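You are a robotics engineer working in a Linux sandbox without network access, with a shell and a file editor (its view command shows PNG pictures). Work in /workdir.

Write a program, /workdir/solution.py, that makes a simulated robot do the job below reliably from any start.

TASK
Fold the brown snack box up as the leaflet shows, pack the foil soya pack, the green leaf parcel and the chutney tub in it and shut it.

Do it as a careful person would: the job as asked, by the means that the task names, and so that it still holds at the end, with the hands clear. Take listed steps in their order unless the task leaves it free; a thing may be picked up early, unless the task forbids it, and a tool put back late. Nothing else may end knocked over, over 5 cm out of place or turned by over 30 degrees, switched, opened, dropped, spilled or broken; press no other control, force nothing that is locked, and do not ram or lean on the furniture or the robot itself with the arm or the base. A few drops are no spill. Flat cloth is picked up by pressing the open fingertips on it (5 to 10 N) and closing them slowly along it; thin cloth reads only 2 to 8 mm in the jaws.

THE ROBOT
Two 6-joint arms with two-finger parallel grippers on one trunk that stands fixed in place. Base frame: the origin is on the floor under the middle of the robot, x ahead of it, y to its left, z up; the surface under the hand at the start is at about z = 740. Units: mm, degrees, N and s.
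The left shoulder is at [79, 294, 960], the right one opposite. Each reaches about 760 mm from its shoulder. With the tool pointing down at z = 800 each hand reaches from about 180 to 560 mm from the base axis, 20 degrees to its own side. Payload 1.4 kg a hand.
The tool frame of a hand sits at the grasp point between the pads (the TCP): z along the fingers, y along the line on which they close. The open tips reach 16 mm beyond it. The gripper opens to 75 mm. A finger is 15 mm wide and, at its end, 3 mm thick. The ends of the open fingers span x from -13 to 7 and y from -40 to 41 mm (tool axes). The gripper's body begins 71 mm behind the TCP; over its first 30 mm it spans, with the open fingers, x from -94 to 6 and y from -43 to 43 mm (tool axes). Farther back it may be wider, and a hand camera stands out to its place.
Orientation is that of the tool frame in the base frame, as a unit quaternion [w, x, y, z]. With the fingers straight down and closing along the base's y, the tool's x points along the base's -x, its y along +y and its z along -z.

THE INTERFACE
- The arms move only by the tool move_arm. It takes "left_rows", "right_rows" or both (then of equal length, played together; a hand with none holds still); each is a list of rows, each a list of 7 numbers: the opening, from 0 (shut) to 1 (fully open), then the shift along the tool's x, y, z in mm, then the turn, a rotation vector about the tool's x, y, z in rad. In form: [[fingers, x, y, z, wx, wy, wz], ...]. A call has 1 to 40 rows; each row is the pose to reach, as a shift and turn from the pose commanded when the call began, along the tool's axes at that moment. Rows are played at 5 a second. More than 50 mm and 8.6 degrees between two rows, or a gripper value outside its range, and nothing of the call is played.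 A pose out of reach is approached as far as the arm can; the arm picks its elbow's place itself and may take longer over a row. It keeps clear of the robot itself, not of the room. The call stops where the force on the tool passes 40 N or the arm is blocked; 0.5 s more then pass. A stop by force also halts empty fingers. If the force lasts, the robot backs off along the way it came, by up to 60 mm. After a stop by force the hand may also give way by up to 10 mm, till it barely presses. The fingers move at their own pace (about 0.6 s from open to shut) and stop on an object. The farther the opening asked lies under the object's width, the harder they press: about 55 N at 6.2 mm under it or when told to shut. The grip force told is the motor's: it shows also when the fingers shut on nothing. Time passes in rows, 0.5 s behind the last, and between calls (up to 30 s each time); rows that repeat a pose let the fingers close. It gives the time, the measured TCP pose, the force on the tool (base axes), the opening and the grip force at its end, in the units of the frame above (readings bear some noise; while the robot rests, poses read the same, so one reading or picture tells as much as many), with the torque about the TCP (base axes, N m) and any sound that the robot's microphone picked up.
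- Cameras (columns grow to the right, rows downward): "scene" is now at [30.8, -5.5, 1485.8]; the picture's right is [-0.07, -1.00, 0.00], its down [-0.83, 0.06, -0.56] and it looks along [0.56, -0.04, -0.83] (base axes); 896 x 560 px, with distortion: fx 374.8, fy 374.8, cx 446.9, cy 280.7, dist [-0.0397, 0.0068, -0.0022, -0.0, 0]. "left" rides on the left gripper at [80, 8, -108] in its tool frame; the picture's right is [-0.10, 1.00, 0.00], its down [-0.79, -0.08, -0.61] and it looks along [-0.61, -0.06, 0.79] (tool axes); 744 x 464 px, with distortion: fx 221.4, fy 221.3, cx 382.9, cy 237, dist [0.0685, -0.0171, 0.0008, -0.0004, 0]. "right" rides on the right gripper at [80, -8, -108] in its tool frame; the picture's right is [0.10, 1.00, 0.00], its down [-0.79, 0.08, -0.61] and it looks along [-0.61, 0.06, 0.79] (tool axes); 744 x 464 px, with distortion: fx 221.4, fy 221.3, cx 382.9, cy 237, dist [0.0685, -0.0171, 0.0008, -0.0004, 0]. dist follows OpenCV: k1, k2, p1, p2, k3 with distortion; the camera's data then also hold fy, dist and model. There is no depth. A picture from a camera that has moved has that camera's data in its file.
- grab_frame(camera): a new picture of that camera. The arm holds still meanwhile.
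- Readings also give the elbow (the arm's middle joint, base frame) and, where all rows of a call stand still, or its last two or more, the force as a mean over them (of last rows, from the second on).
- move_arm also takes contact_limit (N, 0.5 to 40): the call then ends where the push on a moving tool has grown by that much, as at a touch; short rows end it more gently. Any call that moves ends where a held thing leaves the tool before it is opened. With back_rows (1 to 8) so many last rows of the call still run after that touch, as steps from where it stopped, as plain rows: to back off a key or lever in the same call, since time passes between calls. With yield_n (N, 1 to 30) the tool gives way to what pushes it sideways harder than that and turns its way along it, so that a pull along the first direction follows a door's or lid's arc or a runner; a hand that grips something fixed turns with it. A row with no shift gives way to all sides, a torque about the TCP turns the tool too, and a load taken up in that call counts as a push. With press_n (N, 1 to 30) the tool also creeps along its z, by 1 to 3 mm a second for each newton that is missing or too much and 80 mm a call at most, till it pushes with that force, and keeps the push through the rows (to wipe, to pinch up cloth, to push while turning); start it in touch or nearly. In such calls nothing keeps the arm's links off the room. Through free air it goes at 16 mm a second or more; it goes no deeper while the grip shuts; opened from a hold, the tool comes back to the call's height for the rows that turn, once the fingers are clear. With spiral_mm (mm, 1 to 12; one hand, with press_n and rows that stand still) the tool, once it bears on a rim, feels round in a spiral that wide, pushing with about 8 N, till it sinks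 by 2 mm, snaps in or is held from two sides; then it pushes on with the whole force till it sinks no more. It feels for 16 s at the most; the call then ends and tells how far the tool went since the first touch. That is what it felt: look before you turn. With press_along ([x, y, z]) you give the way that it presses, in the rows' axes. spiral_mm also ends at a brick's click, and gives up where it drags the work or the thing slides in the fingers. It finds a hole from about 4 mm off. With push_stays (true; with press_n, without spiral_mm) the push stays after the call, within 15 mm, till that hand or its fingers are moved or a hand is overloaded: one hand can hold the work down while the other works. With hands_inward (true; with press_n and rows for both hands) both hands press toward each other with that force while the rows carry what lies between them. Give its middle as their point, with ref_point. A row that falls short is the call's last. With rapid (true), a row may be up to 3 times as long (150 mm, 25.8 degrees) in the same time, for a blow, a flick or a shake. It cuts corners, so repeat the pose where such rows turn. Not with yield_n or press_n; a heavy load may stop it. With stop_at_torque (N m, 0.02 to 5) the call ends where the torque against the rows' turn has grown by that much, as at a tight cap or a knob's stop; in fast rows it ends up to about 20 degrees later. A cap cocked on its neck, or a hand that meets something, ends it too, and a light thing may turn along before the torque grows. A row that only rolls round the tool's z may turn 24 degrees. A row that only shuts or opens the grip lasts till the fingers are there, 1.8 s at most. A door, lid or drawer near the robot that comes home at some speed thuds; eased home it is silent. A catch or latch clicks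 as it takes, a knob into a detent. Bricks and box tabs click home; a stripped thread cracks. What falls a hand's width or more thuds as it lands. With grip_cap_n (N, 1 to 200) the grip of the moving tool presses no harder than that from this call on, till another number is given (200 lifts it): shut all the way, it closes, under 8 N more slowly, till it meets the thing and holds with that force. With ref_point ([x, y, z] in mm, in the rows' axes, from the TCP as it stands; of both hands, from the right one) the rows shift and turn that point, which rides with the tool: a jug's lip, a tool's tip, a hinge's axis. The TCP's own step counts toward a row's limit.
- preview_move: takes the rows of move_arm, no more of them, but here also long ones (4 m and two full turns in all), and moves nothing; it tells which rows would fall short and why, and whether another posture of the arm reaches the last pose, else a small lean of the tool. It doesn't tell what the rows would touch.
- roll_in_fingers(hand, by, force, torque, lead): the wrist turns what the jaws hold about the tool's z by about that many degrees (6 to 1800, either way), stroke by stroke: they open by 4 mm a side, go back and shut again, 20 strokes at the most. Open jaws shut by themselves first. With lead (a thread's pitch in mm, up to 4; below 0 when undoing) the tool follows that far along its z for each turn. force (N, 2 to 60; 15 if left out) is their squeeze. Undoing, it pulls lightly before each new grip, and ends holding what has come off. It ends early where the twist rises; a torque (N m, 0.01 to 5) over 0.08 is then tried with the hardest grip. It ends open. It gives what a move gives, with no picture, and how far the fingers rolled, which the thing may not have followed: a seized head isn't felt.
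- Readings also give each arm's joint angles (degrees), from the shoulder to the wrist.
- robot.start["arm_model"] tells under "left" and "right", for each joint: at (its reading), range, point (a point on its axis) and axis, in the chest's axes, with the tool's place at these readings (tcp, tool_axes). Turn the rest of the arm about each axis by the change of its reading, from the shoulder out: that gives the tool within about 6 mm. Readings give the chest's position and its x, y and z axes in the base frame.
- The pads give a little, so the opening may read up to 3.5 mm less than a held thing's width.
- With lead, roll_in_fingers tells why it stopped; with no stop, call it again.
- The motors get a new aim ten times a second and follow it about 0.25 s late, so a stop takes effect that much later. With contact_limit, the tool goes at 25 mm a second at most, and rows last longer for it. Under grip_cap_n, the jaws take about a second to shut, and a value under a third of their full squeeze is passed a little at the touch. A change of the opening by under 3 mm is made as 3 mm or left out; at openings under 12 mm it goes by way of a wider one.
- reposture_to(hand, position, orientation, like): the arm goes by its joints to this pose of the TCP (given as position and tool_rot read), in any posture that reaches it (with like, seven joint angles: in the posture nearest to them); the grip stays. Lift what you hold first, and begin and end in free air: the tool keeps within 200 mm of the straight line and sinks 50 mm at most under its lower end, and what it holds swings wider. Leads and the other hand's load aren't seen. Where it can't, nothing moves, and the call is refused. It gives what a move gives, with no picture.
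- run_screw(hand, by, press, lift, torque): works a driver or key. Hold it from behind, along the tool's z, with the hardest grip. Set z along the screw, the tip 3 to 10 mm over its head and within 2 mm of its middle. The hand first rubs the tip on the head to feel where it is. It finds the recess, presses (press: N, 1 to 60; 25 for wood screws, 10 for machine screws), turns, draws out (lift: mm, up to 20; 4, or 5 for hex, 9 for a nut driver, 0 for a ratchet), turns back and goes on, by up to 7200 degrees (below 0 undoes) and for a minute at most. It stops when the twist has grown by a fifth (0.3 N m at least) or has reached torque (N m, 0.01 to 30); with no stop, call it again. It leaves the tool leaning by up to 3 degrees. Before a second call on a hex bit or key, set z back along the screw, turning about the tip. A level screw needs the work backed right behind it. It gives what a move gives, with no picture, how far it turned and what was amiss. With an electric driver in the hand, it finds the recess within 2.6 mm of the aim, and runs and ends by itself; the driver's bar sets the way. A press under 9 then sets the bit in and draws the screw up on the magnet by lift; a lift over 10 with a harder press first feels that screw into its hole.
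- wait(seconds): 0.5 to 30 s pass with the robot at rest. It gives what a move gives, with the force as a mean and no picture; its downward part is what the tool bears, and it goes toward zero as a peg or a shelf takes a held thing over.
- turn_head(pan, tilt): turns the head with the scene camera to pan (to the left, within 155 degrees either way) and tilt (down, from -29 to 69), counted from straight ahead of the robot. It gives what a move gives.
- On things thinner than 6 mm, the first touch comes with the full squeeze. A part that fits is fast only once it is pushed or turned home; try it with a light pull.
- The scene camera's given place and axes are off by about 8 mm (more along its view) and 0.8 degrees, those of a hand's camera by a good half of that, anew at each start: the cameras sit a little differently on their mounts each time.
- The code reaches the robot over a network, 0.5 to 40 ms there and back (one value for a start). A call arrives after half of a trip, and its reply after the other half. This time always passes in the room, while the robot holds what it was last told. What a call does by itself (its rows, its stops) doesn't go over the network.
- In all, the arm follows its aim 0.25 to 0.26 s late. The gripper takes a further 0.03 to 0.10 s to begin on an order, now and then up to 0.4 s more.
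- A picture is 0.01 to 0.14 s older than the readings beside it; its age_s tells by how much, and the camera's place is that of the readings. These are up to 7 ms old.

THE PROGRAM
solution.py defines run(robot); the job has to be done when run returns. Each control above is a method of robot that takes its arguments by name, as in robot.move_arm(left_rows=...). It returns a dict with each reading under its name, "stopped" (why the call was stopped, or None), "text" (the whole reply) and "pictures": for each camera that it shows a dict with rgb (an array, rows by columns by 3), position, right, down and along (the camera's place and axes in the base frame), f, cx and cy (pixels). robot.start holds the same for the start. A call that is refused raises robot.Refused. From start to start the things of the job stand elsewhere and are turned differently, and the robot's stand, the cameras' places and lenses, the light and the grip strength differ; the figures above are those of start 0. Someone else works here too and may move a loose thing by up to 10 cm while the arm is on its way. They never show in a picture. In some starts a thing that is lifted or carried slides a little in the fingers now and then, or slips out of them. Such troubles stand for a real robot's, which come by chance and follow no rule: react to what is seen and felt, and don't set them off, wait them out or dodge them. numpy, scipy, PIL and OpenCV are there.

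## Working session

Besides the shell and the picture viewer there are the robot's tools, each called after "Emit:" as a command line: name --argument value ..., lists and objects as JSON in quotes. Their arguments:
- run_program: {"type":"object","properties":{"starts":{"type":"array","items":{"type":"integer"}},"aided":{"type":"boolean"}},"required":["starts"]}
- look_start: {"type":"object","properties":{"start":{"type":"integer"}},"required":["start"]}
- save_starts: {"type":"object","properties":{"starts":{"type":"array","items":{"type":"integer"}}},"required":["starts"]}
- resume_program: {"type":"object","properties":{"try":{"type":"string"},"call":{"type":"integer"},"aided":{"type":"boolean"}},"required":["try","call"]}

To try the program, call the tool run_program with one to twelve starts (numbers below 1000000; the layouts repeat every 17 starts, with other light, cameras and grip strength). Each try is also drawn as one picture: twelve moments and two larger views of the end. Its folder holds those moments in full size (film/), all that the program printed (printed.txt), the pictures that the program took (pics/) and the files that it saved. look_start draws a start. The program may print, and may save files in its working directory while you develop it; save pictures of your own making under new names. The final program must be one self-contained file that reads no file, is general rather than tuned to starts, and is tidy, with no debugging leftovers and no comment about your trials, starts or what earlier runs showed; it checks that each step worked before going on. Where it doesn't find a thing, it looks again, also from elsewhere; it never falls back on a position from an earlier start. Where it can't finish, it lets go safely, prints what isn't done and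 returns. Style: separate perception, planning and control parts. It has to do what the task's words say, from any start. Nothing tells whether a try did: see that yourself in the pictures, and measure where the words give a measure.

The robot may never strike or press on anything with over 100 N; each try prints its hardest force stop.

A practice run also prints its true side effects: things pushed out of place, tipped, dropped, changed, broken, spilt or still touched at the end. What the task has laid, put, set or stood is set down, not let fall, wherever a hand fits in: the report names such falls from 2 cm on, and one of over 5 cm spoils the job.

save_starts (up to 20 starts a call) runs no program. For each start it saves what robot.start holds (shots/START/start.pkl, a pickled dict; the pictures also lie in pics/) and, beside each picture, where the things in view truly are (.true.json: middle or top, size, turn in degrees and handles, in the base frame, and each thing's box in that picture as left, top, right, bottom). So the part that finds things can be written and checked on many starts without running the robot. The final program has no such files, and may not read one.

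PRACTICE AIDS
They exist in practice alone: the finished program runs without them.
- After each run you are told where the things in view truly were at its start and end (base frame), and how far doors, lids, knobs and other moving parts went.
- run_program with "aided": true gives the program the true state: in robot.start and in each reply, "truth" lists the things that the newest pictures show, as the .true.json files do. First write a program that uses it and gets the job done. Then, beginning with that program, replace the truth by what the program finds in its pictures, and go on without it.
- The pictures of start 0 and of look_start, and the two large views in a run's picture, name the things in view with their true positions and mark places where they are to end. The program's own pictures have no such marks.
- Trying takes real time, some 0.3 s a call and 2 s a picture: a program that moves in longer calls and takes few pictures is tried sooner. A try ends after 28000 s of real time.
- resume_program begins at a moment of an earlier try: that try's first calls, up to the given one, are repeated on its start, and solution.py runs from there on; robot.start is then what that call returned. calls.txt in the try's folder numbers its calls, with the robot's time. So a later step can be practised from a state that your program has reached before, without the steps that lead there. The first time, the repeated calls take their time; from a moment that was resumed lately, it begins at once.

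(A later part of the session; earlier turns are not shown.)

```bash
bash /workdir/dev/L
```

```text
/workdir/runs/035_start6
157 move left right side y90 t0 a0
166 look @(391,-18,742,-1,t0) RS=88 LS=85 RFE=-18 LFE=-6 RBE=-19 LBE=-6
170 pinch left left front ear y-90 t60 a-8 -6.5 145
175 gripped 2.1 @(391,-18,742,-1,t0) 
176 peak [ 3.7 -4.2  6.7] [-5.9  5.5  0.8] @(391,-18,742,-1,t0) LFE=144
182 look @(391,-18,742,-1,t0) LFE=80
182 pinch left right front ear y-90 t-75 a8 1.6 162
187 gripped 2.3 @(391,-18,742,-1,t0) RFE=2
188 peak [-0.2  2.4  0.1] [ 2.9 -4.3  1.3] @(391,-18,742,-1,t0) RFE=162
194 look @(391,-18,742,-1,t0) RFE=91
195 mark fears
199 pinch right left back ear y90 t-90 a8 -6.5 162
202 gripped 2.3 @(391,-18,742,-1,t0) 
203 peak [ 0.1 -2.3  1.3] [4.7 2.9 3. ] @(391,-18,742,-1,t0) LBE=159 FW=-2
208 look @(391,-18,742,-1,t0) LS=83 LBE=82
208 pinch right right back ear y90 t75 a-8 1.4 162
211 gripped 2.1 @(390,-18,742,-1,t0) RBE=1
212 peak [-0.4 -1.  -0.1] [2.8 3.7 4.2] @(390,-18,741,-1,t0) RBE=162 FW=-0
217 look @(390,-18,742,-1,t0) RBE=83
218 mark ears
218 pry left inner wall y-90 t-24 a0 24
224 pried 57.5 [-10.1  -3.6   2.5] @(391,-15,742,-1,t0) WT=14 IW=18
228 look @(391,-15,742,-1,t0) WT=-0 IW=3
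228 mark pry1
228 TypeError('cannot unpack non-iterable NoneType object') ['experiment:job.roll_front_wall()', 'roll_front_wall:grip, route = self.room().best(options)']
228 end @(391,-15,742,-1,t0) 
228 mark end
```

```bash
cd /workdir; ls; ls dev src; wc -l src/* dev/*.py; cat src/a_geometry.py
```

```text
dev
pics
runs
shots
solution.py
src
start0
dev:
L
S.py
build.py
cal.pkl
cal.py
cal2.py
cal3.pkl
cal3.py
cal4.py
dbg.py
e1.py
e2.py
e3.py
e4.py
e5.py
e6.py
fake.py
fing.py
lg.py
lib0.py
log.pkl
maps.py
mont.py
outl.py
pnp.py
shots.pkl
t1.py
t2.py
t3.py
t4.py
vis.py
x1.py
x2.py
x3.py
x4.py
x5.py
x6.py
x7.py

src:
a_geometry.py
b_perception.py
c_planning.py
d_control.py
e_job.py
   253 src/a_geometry.py
   195 src/b_perception.py
   245 src/c_planning.py
   165 src/d_control.py
   269 src/e_job.py
    14 dev/S.py
    10 dev/build.py
    24 dev/cal.py
    25 dev/cal2.py
    21 dev/cal3.py
    47 dev/cal4.py
    72 dev/dbg.py
    37 dev/e1.py
    24 dev/e2.py
    43 dev/e3.py
    26 dev/e4.py
    15 dev/e5.py
    29 dev/e6.py
    61 dev/fake.py
    34 dev/fing.py
     4 dev/lg.py
   116 dev/lib0.py
    21 dev/maps.py
    21 dev/mont.py
    17 dev/outl.py
    62 dev/pnp.py
    31 dev/t1.py
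    42 dev/t2.py
    22 dev/t3.py
    17 dev/t4.py
     9 dev/vis.py
    45 dev/x1.py
    10 dev/x2.py
    28 dev/x3.py
    41 dev/x4.py
    16 dev/x5.py
     7 dev/x6.py
    17 dev/x7.py
  2135 total
"""Fold a snack box from its flat blank, pack three items in it and shut it.

The file has five parts: geometry (poses, the arms, the box), perception, planning, control and
the job itself. Units are mm, degrees and N.
"""
from contextlib import suppress

import cv2
import numpy as np
from scipy.ndimage import map_coordinates
from scipy.spatial.transform import Rotation

# ======================================================================================
# Geometry: poses, arm kinematics and the model of the box
# ======================================================================================

X, Y, Z = np.eye(3)
HANDS = ("left", "right")
SIDE = {"left": 1, "right": -1}
TABLE_Z = 740.0
JAW_SPAN = 75.0
TIP_LENGTH = 16.0


class Failed(Exception):
    """A step of the job could not be done."""


def unit(vectors):
    vectors = np.asarray(vectors, float)
    return vectors / (np.linalg.norm(vectors, axis=-1, keepdims=True) + 1e-12)


def sin(degrees):
    return np.sin(np.radians(degrees))


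def cos(degrees):
    return np.cos(np.radians(degrees))


def atan2(y, x):
    return np.degrees(np.arctan2(y, x))


def wrap(degrees, period=360):
    return (degrees + period / 2) % period - period / 2


def rotation(axis, degrees=1.0):
    return cv2.Rodrigues(np.radians(np.asarray(axis, float) * degrees))[0]


class Pose:
    """A rigid transform. Calling it maps points; `@` composes."""

    def __init__(self, p=(0, 0, 0), R=None):
        self.p = np.array(p, float)
        self.R = np.eye(3) if R is None else R

    def __call__(self, points):
        return np.asarray(points, float) @ self.R.T + self.p

    def __matmul__(self, other):
        return Pose(self(other.p), self.R @ other.R)

    def inverse(self):
        return Pose(-self.R.T @ self.p, self.R.T)

    def shifted(self, shift):
        return Pose(self.p + shift, self.R)

    def nudged(self, step):
        """This pose after a shift and a turn along its own axes."""
        return self @ Pose(step[:3], rotation(step[3:]))

    def step_to(self, other):
        turn = Rotation.from_matrix(self.R.T @ other.R).as_rotvec()
        return np.r_[self.R.T @ (other.p - self.p), np.degrees(turn)]

    @property
    def yaw(self):
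        return atan2(self.R[1, 0], self.R[0, 0])


def on_table(x, y, yaw):
    return Pose((x, y, TABLE_Z), rotation(Z, yaw))


def turn_about(point, axis, degrees):
    R = rotation(axis, degrees)
    return Pose(point - R @ np.asarray(point, float), R)


# ---- the arms ----

JOINT_RANGE = np.array([[-148, 173], [-88, 118], [2, 175], [-88, 88], [2, 178], [-118, 118]])
JOINT_STIFFNESS = np.array([80, 80, 80, 10, 10, 10.0])  # N m / rad
UPPER_ARM, FOREARM, WRIST_LINK, ELBOW_BEND = 264.0, 252.2, 74.0, 13.77
WRIST_IN_TOOL = np.array([-44.0, 0.0, -166.3])


def arm_root(hand):
    return np.array([60.0, 300.0 * SIDE[hand], 960.0])


def arm_chain(hand, q):
    """The tool's pose, and a point on and the direction of each joint's axis."""
    side = SIDE[hand]
    radial = np.array([cos(q[0]), -side * sin(q[0]), 0])
    lateral = np.array([-radial[1], radial[0], 0])

    def link(pitch):
        return radial * sin(pitch) + Z * cos(pitch)

    root = arm_root(hand)
    shoulder = root + 20 * radial
    elbow = shoulder + UPPER_ARM * link(q[1])
    knuckle = elbow + FOREARM * link(q[1] + q[2] - ELBOW_BEND)
    ahead, across = link(q[1:4].sum()), link(q[1:4].sum() + 90)
    wrist = knuckle + WRIST_LINK * ahead
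    R = np.stack([across, lateral, ahead], 1) @ rotation(X, -side * (q[4] - 90)) @ rotation(Z, -side * q[5])
    points = np.array([root, shoulder, elbow, knuckle, wrist, wrist])
    axes = np.array([-side * Z, lateral, lateral, lateral, -side * across, -side * R[:, 2]])
    return Pose(wrist - R @ WRIST_IN_TOOL, R), points, axes


def arm_joints(hand, tool, offsets=0.0):
    """The joint readings for a tool pose, and how far they stay inside the arm's limits."""
    side = SIDE[hand]
    wrist = tool(WRIST_IN_TOOL) - arm_root(hand)
    radial = unit(wrist * [1, 1, 0])
    lateral = np.array([-radial[1], radial[0], 0])
    fingers = tool.R[:, 2]
    pitch = atan2(fingers @ radial, fingers[2]) % 360
    reach = wrist @ radial - WRIST_LINK * sin(pitch) - 20
    height = wrist[2] - WRIST_LINK * cos(pitch)
    slack = UPPER_ARM + FOREARM - np.hypot(reach, height)
    span = np.clip(np.hypot(reach, height), 20, UPPER_ARM + FOREARM - 1e-6)
    at_shoulder = np.degrees(np.arccos((UPPER_ARM**2 + span**2 - FOREARM**2) / (2 * UPPER_ARM * span)))
    at_elbow = np.degrees(np.arccos((UPPER_ARM**2 + FOREARM**2 - span**2) / (2 * UPPER_ARM * FOREARM)))
    shoulder, elbow = 90 - atan2(height, reach) - at_shoulder, ELBOW_BEND + 180 - at_elbow
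    across = tool.R.T @ (radial * cos(pitch) - Z * sin(pitch))
    q = np.array([-side * atan2(radial[1], radial[0]), shoulder, elbow, pitch - shoulder - elbow,
                  90 + side * np.degrees(np.arcsin(np.clip(fingers @ lateral, -1, 1))),
                  side * atan2(across[1], across[0])]) - offsets
    return q, min(np.min(q - JOINT_RANGE[:, 0]), np.min(JOINT_RANGE[:, 1] - q), slack / 2)


def arm_jacobian(hand, q, point):
    """Velocity (m) and spin (rad) of a point of the tool for each radian of each joint."""
    _, points, axes = arm_chain(hand, q)
    return np.hstack([np.cross(axes, (point - points) / 1000), axes]).T


# ---- the box ----
# Its frame lies on the table under the middle of the base: u across the box toward its left side,
# v toward the front wall, z up.

CARD = 3.0
SIDE_U, SIDE_EDGE, EAR_V, EAR_END = 86.7, 139.1, 88.0, 148.1
WALL_V, WALL_TOP_V, INNER_V, INNER_END = 91.5, 144.5, 151.5, 202.5
LID_V, FLAP_V, FLAP_END, WING_U, WING_EDGE = -145.0, -317.5, -361.3, 82.0, 126.7

HALF_OUTLINE = [(30.5, 202.4), (32, 205.4), (62, 205.4), (63.5, 202.4), (80.9, 202.4), (83.7, 151.5),
                (89.5, 148.1), (127.3, 148.1), (137.3, 128), (137.3, 89), (139.1, 88), (139.1, -88), (137.2, -89),
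                (137.2, -128), (127.3, -148.1), (100, -148.1), (90, -149), (98.9, -158.1), (109, -169),
                (119, -184.7), (126.7, -200.3), (126.7, -292.8), (84.1, -309.4), (76.9, -317.4), (65.4, -361.3)]
OUTLINE = np.array(HALF_OUTLINE + [(-u, v) for u, v in HALF_OUTLINE[::-1]], float)


def outline_samples(spacing=4.0):
    """Points along the straight stretches of the blank's outline, with their outward normals."""
    points, normals = [], []
    for a, b in zip(OUTLINE, np.roll(OUTLINE, -1, 0)):
        length, along = np.linalg.norm(b - a), unit(b - a)
        if length > 14:
            for s in np.linspace(3, length - 3, int(length / spacing)):
                points.append([*(a + s * along), 0])
                normals.append([-along[1], along[0], 0])
    return np.array(points), np.array(normals)


class Panel:
    """A flat part of the blank that turns about a crease on its parent."""

    def __init__(self, parent, crease, heading, corners):
        self.parent = parent
        self.crease = Pose((*crease, 0), rotation(Z, heading))  # x leads out along the unfolded panel
        self.corners = np.array([(u, v, CARD / 2) for u, v in corners], float)
        self.length = self.crease.inverse()(self.corners)[:, 0].max()
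        normals = unit(np.cross(np.roll(self.corners, -1, 0) - self.corners, Z))
        self.normals = normals * np.sign(np.sum(normals * (self.corners - self.corners.mean(0)), 1))[:, None]

    def beyond_edge(self, points):
        """How far points of the flat blank lie outside this panel; below 0 inside."""
        return np.max(points @ self.normals.T - np.sum(self.corners * self.normals, 1), -1)


def make_panels():
    def strip(v0, half0, v1, half1):
        return [(half0, v0), (half1, v1), (-half1, v1), (-half0, v0)]

    panels = {
        "base": Panel(None, (0, 0), 0, strip(-WALL_V, SIDE_U, WALL_V, SIDE_U)),
        "front wall": Panel("base", (0, WALL_V), 90, strip(WALL_V, 88, WALL_TOP_V, 88)),
        "wall top": Panel("front wall", (0, WALL_TOP_V), 90, strip(WALL_TOP_V, 84, INNER_V, 84)),
        "inner wall": Panel("wall top", (0, INNER_V), 90, strip(INNER_V, 83.7, INNER_END, 81)),
        "back wall": Panel("base", (0, -WALL_V), -90, strip(-WALL_V, 86.7, LID_V, 86.7)),
        "lid": Panel("back wall", (0, LID_V), -90, strip(LID_V, WING_U, FLAP_V, WING_U)),
        "flap": Panel("lid", (0, FLAP_V), -90, strip(FLAP_V, 77, FLAP_END, 65.4)),
    }
    wing = [(WING_U, -150), (99, -158), (119, -185), (WING_EDGE, -200), (WING_EDGE, -293), (WING_U, -310)]
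    ear = [(89.5, EAR_V), (137.3, EAR_V), (137.3, 128), (127.3, EAR_END), (89.5, EAR_END)]
    for name, sign in (("left", 1), ("right", -1)):
        heading = 90 - 90 * sign
        side = [(SIDE_U, EAR_V), (SIDE_EDGE, EAR_V), (SIDE_EDGE, -EAR_V), (SIDE_U, -EAR_V)]
        panels[name + " side"] = Panel("base", (sign * SIDE_U, 0), heading, np.multiply(side, [sign, 1]))
        panels[name + " wing"] = Panel("lid", (sign * WING_U, -246), heading, np.multiply(wing, [sign, 1]))
        for end, way in (("front", 1), ("back", -1)):
            panels[f"{name} {end} ear"] = Panel(name + " side", (sign * 113.4, way * EAR_V), 90 * way,
                                                np.multiply(ear, [sign, way]))
    return panels


PANELS = make_panels()


class Box:
    """Where the box lies and how far each of its creases is folded."""

    def __init__(self, pose, angles=None):
        self.pose = pose
        self.angles = {**dict.fromkeys(PANELS, 0.0), **(angles or {})}
        self.placements = {"base": pose}

    def folded(self, angles):
        return Box(self.pose, {**self.angles, **angles})

    def placement(self, name):
        """Maps points of the flat blank on this panel to where they are now."""
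        if name not in self.placements:
            panel = PANELS[name]
            fold = turn_about(panel.crease(CARD / 2 * Z), -panel.crease.R[:, 1], self.angles[name])
            self.placements[name] = self.placement(panel.parent) @ fold
        return self.placements[name]

    def crease(self, name, along=0.0):
        """The frame of a panel's crease, fixed to its parent: x outward, y along it, z to the inside."""
        return self.placement(PANELS[name].parent) @ PANELS[name].crease @ Pose(along * Y)

    def corners(self, name):
        return self.placement(name)(PANELS[name].corners)
```

```bash
cd /workdir; cat src/b_perception.py
```

```text
# ======================================================================================
# Perception
# ======================================================================================

class Picture:
    """A camera picture with its lens model and the pose that the robot gives for it."""

    def __init__(self, data):
        self.rgb = np.asarray(data["rgb"])
        self.focal = np.array([data["f"], data.get("fy", data["f"])], float)
        self.centre = np.array([data["cx"], data["cy"]], float)
        self.dist = np.array(data.get("dist", np.zeros(5)), float)
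        axes = np.array([data["right"], data["down"], data["along"]], float).T
        self.given = Pose(data["position"], Rotation.from_matrix(axes).as_matrix())
        self.smooth = cv2.GaussianBlur(self.rgb.astype(np.float32), (0, 0), 0.7)
        red, green = self.smooth[..., 0], self.smooth[..., 1]
        self.warmth = (red - green) / (red + green + 20)  # above 0 on card, below 0 on the table

    def project(self, camera, points):
        """The pixels of points; those that are not in front of the camera land far outside."""
        local = (np.asarray(points, float) - camera.p) @ camera.R
        in_front = local[..., 2] > 0.42 * np.linalg.norm(local, axis=-1)
        depth = np.where(in_front, local[..., 2], np.inf)
        x, y = local[..., 0] / depth, local[..., 1] / depth
        k1, k2, p1, p2, k3 = self.dist
        r2 = x * x + y * y
        scale = 1 + r2 * (k1 + r2 * (k2 + r2 * k3))
        bent = np.stack([x * scale + 2 * p1 * x * y + p2 * (r2 + 2 * x * x),
                         y * scale + p1 * (r2 + 2 * y * y) + 2 * p2 * x * y], -1)
        return np.where(in_front[..., None], bent * self.focal + self.centre, -1000.0)

    def image_normals(self, camera, points, along, outward):
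        """Pixels of edge points, and the directions in the picture that lead out across the edge."""
        pixels = self.project(camera, points)
        tangent = unit(self.project(camera, points + along) - pixels)
        normal = self.project(camera, points + outward) - pixels
        return pixels, unit(normal - tangent * np.sum(normal * tangent, 1, keepdims=True))


def sample(image, pixels, order=1):
    return map_coordinates(image, [pixels[..., 1], pixels[..., 0]], order=order, cval=0)


def robust_fit(residuals, x, prior, scale, rounds=4):
    """Gauss-Newton with Cauchy weights and a zero-mean prior. Gives the fit and its covariance."""
    x = np.array(x, float)
    stiffness = np.diag(1 / np.square(np.asarray(prior, float)))
    for _ in range(rounds):
        r = residuals(x)
        J = np.stack([(residuals(x + step) - r) / 0.01 for step in np.eye(len(x)) * 0.01], 1)
        weighted = J / (1 + (r / scale)**2)[:, None]
        covariance = np.linalg.inv(weighted.T @ J + stiffness)
        x -= covariance @ (weighted.T @ r + stiffness @ x)
    return x, covariance


def card_edges(picture, pixels, normals, reach):
    """Where card gives way to table along each normal, and whether it does."""
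    steps = np.arange(-reach - 3, reach + 3.1, 0.5)
    lines = sample(picture.warmth, pixels[:, None] + normals[:, None] * steps[:, None])
    inner, outer = lines[:, :-12], lines[:, 12:]
    fall = np.where((inner > 0.03) & (outer < -0.04), lines[:, 4:-8] - lines[:, 8:-4], 0)
    rows, best = np.arange(len(pixels)), fall.argmax(1)
    inner, outer = inner[rows, best, None], outer[rows, best, None]
    cover = np.clip((lines[rows[:, None], best[:, None] + np.arange(13)] - outer) / (inner - outer + 1e-9), 0, 1)
    offset = steps[best] + (cover.sum(1) - 0.5) / 2
    return pixels + normals * offset[:, None], fall[rows, best] > 0.04


def locate_camera(picture, guess, prior=(20, 20, 20, 6, 6, 6), reaches=(26, 16, 8, 4, 3, 2)):
    """A camera's pose in the frame of the flat blank and its covariance, or None."""
    points, outward = outline_samples()
    points[:, 2] = CARD * (np.sum((guess.p - points) * outward, 1) < 0)
    x = np.zeros(6)
    for reach in reaches:
        pixels, normals = picture.image_normals(guess.nudged(x), points, np.cross(Z, outward), outward)
        edges, found = card_edges(picture, pixels, normals, reach)
        if found.sum() < 60:
            return None

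        def misses(x):
            return np.sum((picture.project(guess.nudged(x), points[found]) - edges[found]) * normals[found], 1)

        x, covariance = robust_fit(misses, x, prior, 0.3 + reach / 8)
    if np.mean(np.abs(misses(x)) < 1) < 0.75:
        return None
    return guess.nudged(x), covariance


def locate_mount(pictures, guess):
    """A hand camera's true pose in its tool frame, from the outline of the open fingers."""
    corners = np.array([(6, 56.6, -35), (6, 44.6, -4), (6, 42.1, 15), (7.6, 38.3, 16), (7.6, 39.7, 16),
                        (7.6, 37.5, 16), (-5.7, 37.5, 16), (-31.2, 37.5, -20)]) - [1.5, 0, 0.8]
    points, along = [], []
    for side in (1, -1):
        finger = corners * [1, side, 1]
        for a, b, count in ((0, 1, 8), (1, 2, 8), (4, 3, 3), (5, 6, 5), (6, 7, 12)):
            points += [finger[a] + t * (finger[b] - finger[a]) for t in np.linspace(0.2, 0.8, count)]
            along += [side * unit(finger[b] - finger[a])] * count
    points, along = np.array(points), np.array(along)
    picture = pictures[0]
    brightness = np.mean([p.smooth.max(2) for p in pictures], 0)
    x = np.zeros(6)
    for reach in (22, 14, 8, 4, 3):
        pixels = picture.project(guess.nudged(x), points)
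        normals = unit(picture.project(guess.nudged(x), points + along) - pixels)[:, ::-1] * [-1, 1]
        steps = np.arange(-reach, reach + 0.1, 0.25)
        lines = sample(brightness, pixels[:, None] + normals[:, None] * steps[:, None], order=3)
        edges = pixels + normals * steps[np.gradient(lines, axis=1).argmax(1), None]
        x, _ = robust_fit(lambda x: 2 * np.sum((picture.project(guess.nudged(x), points) - edges) * normals, 1),
                          x, [5, 5, 5, 0.4, 0.4, 0.4], reach / 2)
    return guess.nudged(x)


class ArmCalibration:
    """Tells where a tool truly is from where its motors read it.

    The model has an offset for each joint, an error of the arm's root, give under the arm's own
    weight and a correction of the camera's mount. It is fitted to views of the flat blank.
    """

    PRIOR = np.r_[[2.5] * 6, 16, 10, 2, 0.4, 1.0, 1.0, 0.7, 6.0, [1.2] * 3, [0.2] * 3]
    SCATTER = np.diag(np.square([0.7, 0.7, 0.7, 0.15, 0.15, 0.15]))

    def __init__(self, hand):
        self.hand = hand
        self.params = np.zeros(len(self.PRIOR))
        self.mount = None
        self.views = []

    def sag(self, q, params):
        tool, points, axes = arm_chain(self.hand, q)
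        return -np.cross(axes, tool([-25, 0, -100]) - points)[:, 2] / 1000 * np.repeat(params[12:14], 3)

    def true_pose(self, q, params=None):
        params = self.params if params is None else params
        tool = arm_chain(self.hand, q + params[:6] + self.sag(q, params))[0]
        root = Pose(arm_root(self.hand))
        return root.nudged(params[6:12]) @ root.inverse() @ tool

    def unbent_joints(self, tool):
        """The readings for a true pose of the tool if the arm had no weight, and their margin."""
        root = Pose(arm_root(self.hand))
        return arm_joints(self.hand, root @ root.nudged(self.params[6:12]).inverse() @ tool, self.params[:6])

    def joints_for(self, tool):
        """The readings at which the tool is truly at this pose."""
        q = self.unbent_joints(tool)[0]
        return q - self.sag(q, self.params)

    def camera(self, q, params=None):
        params = self.params if params is None else params
        return self.true_pose(q, params) @ self.mount.nudged(params[14:])

    def add_view(self, q, camera, covariance):
        whitening = np.linalg.inv(np.linalg.cholesky(0.25 * covariance + self.SCATTER))
        self.views.append((q, camera, whitening))

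        def misses(params):
            return np.concatenate([w @ seen.step_to(self.camera(at, params)) for at, seen, w in self.views])

        for scale in (100, 3):
            self.params, _ = robust_fit(misses, self.params, self.PRIOR, scale, rounds=1)


MAP_STEP = 4.0
MAP_X, MAP_Y = np.arange(40, 900, MAP_STEP), np.arange(-800, 640, MAP_STEP)
MAP_POINTS = np.stack(np.meshgrid(MAP_X, MAP_Y, [TABLE_Z], indexing="ij"), -1)[:, :, 0]


def map_cells(points):
    """Rows and columns of points in the map of the table."""
    return (np.asarray(points, float)[..., :2] - [MAP_X[0], MAP_Y[0]]) / MAP_STEP


def match_blank(picture, camera):
    """The rough pose of the flat blank, by matching its shape to a view from above; or None."""
    pixels = picture.project(camera, MAP_POINTS)
    warmth, lit = sample(picture.warmth, pixels), sample(picture.smooth.max(2), pixels) > 45
    card = ((warmth > 0.055) & (warmth < 0.25) & lit).astype(np.float32)
    table = ((warmth < -0.04) & lit).astype(np.float32)
    radius, best = 104, (0.5, None)
    for yaw in range(-180, 180, 3):
        corners = on_table(0, 0, yaw)(np.c_[OUTLINE, np.zeros(len(OUTLINE))])[:, 1::-1] / MAP_STEP + radius
        shape = cv2.fillPoly(np.zeros((2 * radius + 1,) * 2, np.float32), [np.round(corners).astype(np.int32)], 1)
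        rim = cv2.dilate(shape, np.ones((11, 11))) - shape
        inside = cv2.filter2D(card - table, -1, shape / shape.sum(), borderType=cv2.BORDER_CONSTANT)
        around = cv2.filter2D(table - card, -1, rim / rim.sum(), borderType=cv2.BORDER_CONSTANT)
        score = (inside + around) / 2
        row, column = np.unravel_index(score.argmax(), score.shape)
        if score.max() > best[0]:
            best = (score.max(), on_table(MAP_X[row], MAP_Y[column], yaw))
    return best[1]
```

```bash
cd /workdir; cat src/c_planning.py src/d_control.py
```

```text
# ======================================================================================
# Planning
# ======================================================================================

FINGERS_DOWN = np.diag([-1.0, 1.0, -1.0])
TIP = np.array([0.0, 0.0, TIP_LENGTH])


def attitude(yaw, lean=0.0, toward=0.0):
    """Fingers down, turned by yaw, with the wrist leaning toward a compass direction.

    At yaw 0 the jaws close along y, the camera is on the -x side and the gripper's body on +x.
    """
    return rotation([-sin(toward), cos(toward), 0], lean) @ rotation(Z, yaw) @ FINGERS_DOWN


class Aim:
    """Where a point of the tool is to be, how the tool stands, its opening and what it exerts there."""

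    def __init__(self, place, R, opening=0.0, force=(0, 0, 0), point=TIP, moment=(0, 0, 0)):
        self.place, self.R, self.opening = np.array(place, float), R, opening
        self.force, self.point, self.moment = np.array(force, float), np.array(point, float), np.array(moment, float)

    @property
    def tool(self):
        return Pose(self.place - self.R @ self.point, self.R)

    def but(self, **changes):
        return Aim(**{**vars(self), **changes})

    def shifted(self, shift, **changes):
        return self.but(place=self.place + shift, **changes)

    def relaxed(self, **changes):
        return self.but(force=(0, 0, 0), moment=(0, 0, 0), **changes)

    def backed(self, distance, **changes):
        return self.relaxed().shifted(-distance * self.R[:, 2], **changes)

    def landing(self):
        """The aims that set the tool down gently and then put this aim's load on."""
        return [self.relaxed().shifted(height * Z) for height in (8, 4, 1.5, 0)] + [self]

    def within(self, frame):
        """This aim, given in a frame, as seen from outside that frame."""
        return Aim(frame(self.place), frame.R @ self.R, self.opening, frame.R @ self.force, self.point,
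                   frame.R @ self.moment)

    def toward(self, other, share):
        turn = Pose(R=self.R).step_to(Pose(R=other.R))[3:]
        start = self.tool(other.point)
        return Aim(start + share * (other.place - start), self.R @ rotation(turn, share), other.opening,
                   self.force + share * (other.force - self.force), other.point,
                   self.moment + share * (other.moment - self.moment))


def lowest_corner(aim):
    """The corner of the fingers' ends that comes down first."""
    return TIP - np.clip(aim.R[2] * 12, -1, 1) * [6, aim.opening / 2 + 2, 0]


def parking(hand):
    return Aim((230, 430 * SIDE[hand], 964), attitude(25 * SIDE[hand]), JAW_SPAN)


def ball_row(start, end, count):
    return np.linspace(np.array(start, float), np.array(end, float), count)


FINGER_BALLS = np.vstack([ball_row([0, 1.5, 12, 4], [-8, 15, -58, 15], 7),
                          ball_row([-20, 4, -10, 5], [-75, 12, -60, 14], 5), [[-42, 14, -58, 15]]])
BODY_BALLS = np.vstack([[[x, y, -86, 19] for x in (-12, -44, -76) for y in (-26, 0, 26)],
                        ball_row([-44, 0, -120, 34], [-44, 0, -180, 34], 3),
                        ball_row([0, 0, -125, 10], [70, 0, -120, 10], 4), [[88, 0, -118, 27]]])
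FINGERS = 2 * len(FINGER_BALLS)


def arm_balls(hand, aim):
    """Balls (centre and radius) that cover the fingers, the gripper, its camera and the arm."""
    tool = aim.tool
    finger = FINGER_BALLS + [0, aim.opening / 2, 0, 0]
    balls = np.vstack([finger, finger * [1, -1, 1, 1], BODY_BALLS])
    balls[:, :3] = tool(balls[:, :3])
    _, (_, shoulder, elbow, knuckle, wrist, _), axes = arm_chain(hand, arm_joints(hand, tool)[0])
    hump = elbow + 55 * unit(np.cross(knuckle - elbow, axes[1]))
    motor = wrist + 45 * unit(np.cross(wrist - knuckle, axes[1]))
    return np.vstack([balls, ball_row([*knuckle, 42], [*motor, 36], 3), ball_row([*hump, 45], [*knuckle, 40], 6),
                      ball_row([*shoulder, 45], [*elbow, 50], 5)])


def load_strain(hand, q, aim):
    """The degrees by which the joints give under an aim's load."""
    levers = arm_jacobian(hand, q, arm_chain(hand, q)[0](aim.point))
    return np.degrees(levers.T @ np.r_[aim.force, aim.moment] / JOINT_STIFFNESS)


def gap_between(first, second):
    return np.min(np.linalg.norm(first[:, None, :3] - second[:, :3], axis=2) - first[:, 3:] - second[:, 3])


def block_gap(balls, pose, half_sizes):
    outside = np.abs(pose.inverse()(balls[:, :3])) - half_sizes
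    return np.min(np.linalg.norm(np.maximum(outside, 0), axis=1) + np.minimum(outside.max(1), 0) - balls[:, 3])


def panel_gap(balls, box, name):
    local = box.placement(name).inverse()(balls[:, :3])
    beside = np.maximum(PANELS[name].beyond_edge(local), 0)
    return np.min(np.hypot(beside, local[:, 2] - CARD / 2) - CARD / 2 - balls[:, 3])


class Room:
    """What an arm has to keep clear of. Clearances are in mm beyond a safe distance."""

    STAND = (Pose((-50, 0, 449)), (200, 700, 449))

    def __init__(self, calibrations, box=None, blocks=(), other_arm=None):
        self.calibrations, self.box, self.blocks, self.other_arm = calibrations, box, list(blocks), other_arm

    def clearance(self, hand, aim, box=None, touching=None):
        """With `touching`, the fingers may be on the table, on flat card and on the named panels."""
        q, margin = self.calibrations[hand].unbent_joints(aim.tool)
        reach = 2 * (margin - 4)
        if reach < -10:
            return reach - 100
        balls = arm_balls(hand, aim)
        body = balls if touching is None else balls[FINGERS:]
        gaps = [reach, block_gap(balls[:-5], *self.STAND) - 18, np.min(body[:, 2] - body[:, 3]) - TABLE_Z - CARD]
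        gaps += [block_gap(balls, *block) for block in self.blocks]
        if aim.force.any():
            command = arm_chain(hand, q + 1.1 * load_strain(hand, q, aim))[0]
            gaps += [3 * arm_joints(hand, command)[1],
                     block_gap(arm_balls(hand, Aim(command(TIP), command.R))[:-5], *self.STAND) - 18]
        if self.other_arm is not None:
            gaps.append(gap_between(balls, self.other_arm) - 25)
        box = box or self.box
        if box is not None:
            gaps += [panel_gap(body if name in (touching or ()) else balls, box, name) for name in PANELS
                     if box.corners(name)[:, 2].max() > TABLE_Z + 8]
        return min(gaps)

    def best(self, options, wanted=12.0):
        """Of (cost, hand, steps, result), the result with the most room for its cost.

        Each step holds the arguments of `clearance` after the hand. Gives None if nothing fits.
        """
        best = (-np.inf, None)
        for cost, hand, steps, result in sorted(options, key=lambda option: option[0]):
            room = wanted
            for step in steps:
                if room < 0 or room - cost <= best[0]:
                    break
                room = min(room, self.clearance(hand, *step))
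            if room >= 0 and room - cost > best[0]:
                best = (room - cost, result)
        return best[1]


def plan_swing(hand, start, end):
    """A path on which all joints turn evenly, lifted where it would sag below a straight line."""
    first, last = arm_joints(hand, start.tool)[0], arm_joints(hand, end.tool)[0]
    count = 2 + int(np.max(np.abs(last - first) / [5, 5, 6, 8, 8, 8]))
    path = []
    for share in np.arange(1, count) / count:
        tool = arm_chain(hand, first + share * (last - first))[0]
        sag = max(0, (1 - share) * start.tool.p[2] + share * end.tool.p[2] - tool.p[2])
        path.append(Aim(tool(TIP) + sag * Z, tool.R, end.opening))
    return path + [end]


def plan_transit(hand, start, end, room):
    """A free path between two aims: direct, or by way of a pose that is higher up or farther out."""
    needed = min(room.clearance(hand, start), room.clearance(hand, end), 15) - 8
    direct = plan_swing(hand, start, end)
    generator, best = np.random.default_rng(0), (-np.inf, None)
    for attempt in range(120):
        path = direct
        if attempt:
            spread = min(1.0, 0.3 + attempt / 30)
            ways = [direct[len(direct) // 2]] if attempt % 2 else [start.relaxed(opening=end.opening), end]
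            ways = [way.shifted(spread * generator.uniform([-60, -90, 0], [110, 90, 130])) for way in ways]
            ways = [way.but(R=rotation(Y, -spread * generator.uniform(0, 30)) @ way.R) for way in ways]
            if min(room.clearance(hand, way) for way in ways) < needed:
                continue
            path = [aim for a, b in zip([start] + ways, ways + [end]) for aim in plan_swing(hand, a, b)]
        gap = np.inf
        for aim in path:
            gap = min(gap, room.clearance(hand, aim))
            if gap <= best[0]:
                break
        if gap >= needed:
            return path
        if gap > best[0]:
            best = (gap, path)
    if best[0] < min(needed, 0) - 4:
        raise Failed(f"there is no free way for the {hand} hand")
    return best[1]


class Grip:
    """A way for a hand to stand across a crease: jaws closing across it, wrist tilted along it."""

    def __init__(self, hand, name, yaw, tilt, along):
        self.hand, self.name, self.yaw, self.tilt, self.along = hand, name, yaw, tilt, along
        self.inner = np.sign(yaw)  # the side of the tool on which the inner finger is
        self.cost = abs(wrap(tilt, 90)) / 6 + abs(along) / 20

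    def aim(self, box, place, angle, opening, force=(0, 0, 0), point=TIP, moment=0.0):
        """An aim in the crease's frame, with the jaws' faces parallel to a panel at `angle`."""
        R = rotation(Y, 90 - angle) @ rotation(X, self.tilt) @ attitude(self.yaw)
        return Aim((place[0], 0, place[1]), R, opening, force, point, -moment * Y).within(box.crease(self.name, self.along))

    def tip(self, offset=0.0):
        """The lowest corner of the fingers' ends, `offset` toward the inner finger."""
        return np.array([6.0 * np.sign(self.tilt * self.yaw), self.inner * offset, TIP_LENGTH])

    def pinch(self, box, angle, radius, opening=0.0, press=0.0, moment=0.0):
        place = (radius * cos(angle), CARD / 2 + radius * sin(angle))
        return self.aim(box, place, angle, opening, moment=moment).but(force=-press * Z)


def grips(name, hands=HANDS, tilts=(0,), alongs=(0,)):
    return [Grip(hand, name, yaw, tilt, along) for hand in hands for yaw in (90, -90) for tilt in tilts
            for along in alongs]


def plan_views(hand, blank, count, allowed):
    """Varied poses from which a hand's camera sees much of the flat blank's outline."""
    outline = blank(outline_samples(12.0)[0])
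    generator, views = np.random.default_rng(0), []
    for _ in range(4000):
        place = generator.uniform([250, -330, 810], [580, 330, 900])
        aim = Aim(place, attitude(*generator.uniform([-170, 0, 0], [170, 50, 360])), JAW_SPAN)
        q, margin = arm_joints(hand, aim.tool)
        sight = unit(aim.tool.inverse()(outline) - [80, 0, -108])
        seen = (sight @ [-0.61, 0, 0.79] > 0.62) & (sight @ [0.79, 0, 0.61] > -0.1) & (sight[:, 0] < 0.08)
        if margin > 12 and seen.mean() > 0.5 and np.linalg.norm(place - blank([0, -40, 0])) < 330 and allowed(hand, aim):
            views.append((q, aim))
    chosen = views[:1]
    while len(chosen) < min(count, len(views)):
        chosen.append(max(views, key=lambda view: min(np.linalg.norm((view[0] - q) * [3, 1, 1, 1, 1.5, 0.5])
                                                      for q, _ in chosen)))
    return [aim for _, aim in sorted(chosen, key=lambda view: -view[0][5])]


# ======================================================================================
# Control
# ======================================================================================

class Stopped(Failed):
    """A move ended before its last row."""


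class Slipped(Stopped):
    """A move ended because what was held left the fingers."""


def read_pose(reply, hand):
    w, x, y, z = reply[hand + "_tool_rot"]
    return Pose(reply[hand + "_position"], Rotation.from_quat([x, y, z, w]).as_matrix())


class Arm:
    """Turns aims into commands for one soft arm, allowing for its calibration, friction and load."""

    GIVE = np.array([0.06, 0.06, 0.06, 0.1, 0.1, 0.1])  # bending that the motors do not read

    def __init__(self, hand, reply):
        self.hand = hand
        self.calibration = ArmCalibration(hand)
        self.command = read_pose(reply, hand)
        self.friction = np.array([0.2, 0.6, 0.5, 0.35, 0.35, 0.3])  # degrees by which each joint trails
        self.drift, self.trim = np.zeros(6), np.zeros(3)
        self.read(reply)
        self.aim = Aim(self.command(TIP), self.command.R, self.width)

    def read(self, reply):
        self.q = arm_joints(self.hand, read_pose(reply, self.hand))[0]
        self.width = float(reply[self.hand + "_gripper_width"])
        self.force = np.array(reply[self.hand + "_ft_force"], float)

    @property
    def strain(self):
        """How far each joint is held back from its command by something other than friction."""
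        strain = arm_joints(self.hand, self.command)[0] - self.q
        return strain - np.clip(strain, -self.friction, self.friction)

    @property
    def pose(self):
        return self.calibration.true_pose(self.q - self.GIVE * self.strain)

    def push(self, point=TIP):
        """The force that the tool exerts at a point of its own, from the strain of the joints."""
        weights = 1 / (self.friction * JOINT_STIFFNESS)
        levers = arm_jacobian(self.hand, self.q, arm_chain(self.hand, self.q)[0](point))[:3].T
        torques = np.radians(self.strain) * JOINT_STIFFNESS
        return np.linalg.lstsq(levers * weights[:, None], torques * weights, rcond=None)[0]

    def commands(self, path):
        """The poses to command so that the tool follows a path of aims."""
        poses, before = [], self.calibration.joints_for(self.aim.tool)
        for aim in path:
            q = self.calibration.joints_for(aim.tool)
            self.drift = np.clip(self.drift + (q - before) / 0.3, -1, 1)
            strain = load_strain(self.hand, q, aim)
            poses.append(arm_chain(self.hand, q + strain * (1 + self.GIVE) + self.drift * self.friction)[0].shifted(self.trim))
            before, self.aim = q, aim
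        return poses

    def rows(self, commands):
        steps = [(opening, self.command.step_to(pose)) for pose, opening in commands]
        self.command = commands[-1][0]
        return [[float(np.clip(opening / JAW_SPAN, 0, 1)), *step[:3].tolist(), *np.radians(step[3:]).tolist()]
                for opening, step in steps]

    def miss(self):
        """The shift that would bring the aimed point of the tool to its place."""
        return self.aim.place - self.pose(self.aim.point)

    def unloaded(self):
        """The aim that leaves the tool where it is, exerting nothing."""
        self.aim, self.trim = self.aim.shifted(self.trim), np.zeros(3)
        return self.aim.relaxed(place=self.pose(self.aim.point), R=self.pose.R)

    def learn_friction(self):
        """After a move through free air, the joints trail by their friction alone."""
        trail = arm_joints(self.hand, self.command)[0] - self.q
        self.friction = np.clip(self.friction + 0.15 * self.drift * (trail - self.drift * self.friction), 0.1, 1.5)


class Arms:
    """Moves both arms through aims."""

    def __init__(self, robot):
        self.robot = robot
        self.arm = {hand: Arm(hand, robot.start) for hand in HANDS}
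        self.heard = []

    def __getitem__(self, hand):
        return self.arm[hand]

    def note(self, reply):
        for arm in self.arm.values():
            arm.read(reply)
        self.heard += [str(value) for key, value in reply.items() if "sound" in key or "heard" in key]
        return reply

    def jump(self, hand, aim):
        """Go by the joints through free air; this also sets the command anew."""
        arm = self[hand]
        arm.trim = np.zeros(3)
        pose = arm_chain(hand, arm.calibration.joints_for(aim.tool))[0]
        x, y, z, w = Rotation.from_matrix(pose.R).as_quat().tolist()
        self.note(self.robot.reposture_to(hand=hand, position=pose.p.tolist(), orientation=[w, x, y, z]))
        arm.command, arm.aim = pose, aim.but(opening=arm.aim.opening)

    def play(self, paths, **options):
        """Play paths of aims, one row for each aim or more where a row would be too long."""
        poses = {hand: [self[hand].command] + self[hand].commands(path) for hand, path in paths.items()}
        commands = {hand: [] for hand in paths}
        for k in range(len(next(iter(paths.values())))):
            steps = {hand: poses[hand][k].step_to(poses[hand][k + 1]) for hand in paths}
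            parts = 1 + int(max(max(np.linalg.norm(s[:3]) / 47, np.linalg.norm(s[3:]) / 8.2) for s in steps.values()))
            for hand, step in steps.items():
                commands[hand] += [(poses[hand][k].nudged(step * (part + 1) / parts), paths[hand][k].opening)
                                   for part in range(parts)]
        for first in range(0, len(next(iter(commands.values()))), 40):
            rows = {hand + "_rows": self[hand].rows(commands[hand][first:first + 40]) for hand in paths}
            reply = self.note(self.robot.move_arm(**rows, **options))
            trouble = reply["stopped"] or next((key for key in reply if "out of reach" in key), None)
            if trouble:
                for hand in paths:
                    arm = self[hand]
                    arm.command, arm.drift, arm.trim = read_pose(reply, hand), np.zeros(6), np.zeros(3)
                    arm.aim = Aim(arm.pose(TIP), arm.pose.R, arm.aim.opening)
                raise (Slipped if "left the tool" in trouble else Stopped)(trouble)

    def move(self, routes, step=25.0, turn=6.0, hold=0, **options):
        """Lead each hand through its list of aims; the hands reach their n-th aims together."""
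        paths = {hand: [self[hand].aim] for hand in routes}
        for leg in zip(*routes.values()):
            pairs = [(paths[hand][-1], aim) for hand, aim in zip(routes, leg)]
            count = 1
            for start, end in pairs:
                change = start.tool.step_to(end.tool)
                load = np.linalg.norm((end.force - start.force) / [2.5, 2.5, 6])
                count = max(count, np.linalg.norm(change[:3]) / step + load, np.linalg.norm(change[3:]) / turn + load)
            count = int(np.ceil(count))
            for path, (start, end) in zip(paths.values(), pairs):
                path += [start.toward(end, (k + 1) / count) for k in range(count)]
        self.play({hand: path[1:] + path[-1:] * hold for hand, path in paths.items()}, **options)

    def go(self, hand, *aims, **options):
        self.move({hand: aims}, **options)

    def settle(self, *hands, along=np.eye(3), tolerance=1.5, limit=12):
        """Work off what is left between the aims and the true places, in directions that are free."""
        along = np.atleast_2d(along)
        for _ in range(5):
            misses = {hand: along @ self[hand].miss() for hand in hands}
            if np.max(np.abs(list(misses.values()))) < tolerance:
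                break
            for hand, miss in misses.items():
                self[hand].trim = np.clip(self[hand].trim + 0.7 * miss @ along, -limit, limit)
            self.play({hand: [self[hand].aim] for hand in hands})

    def picture(self, camera):
        return Picture(self.robot.grab_frame(camera=camera)["pictures"][camera])
```

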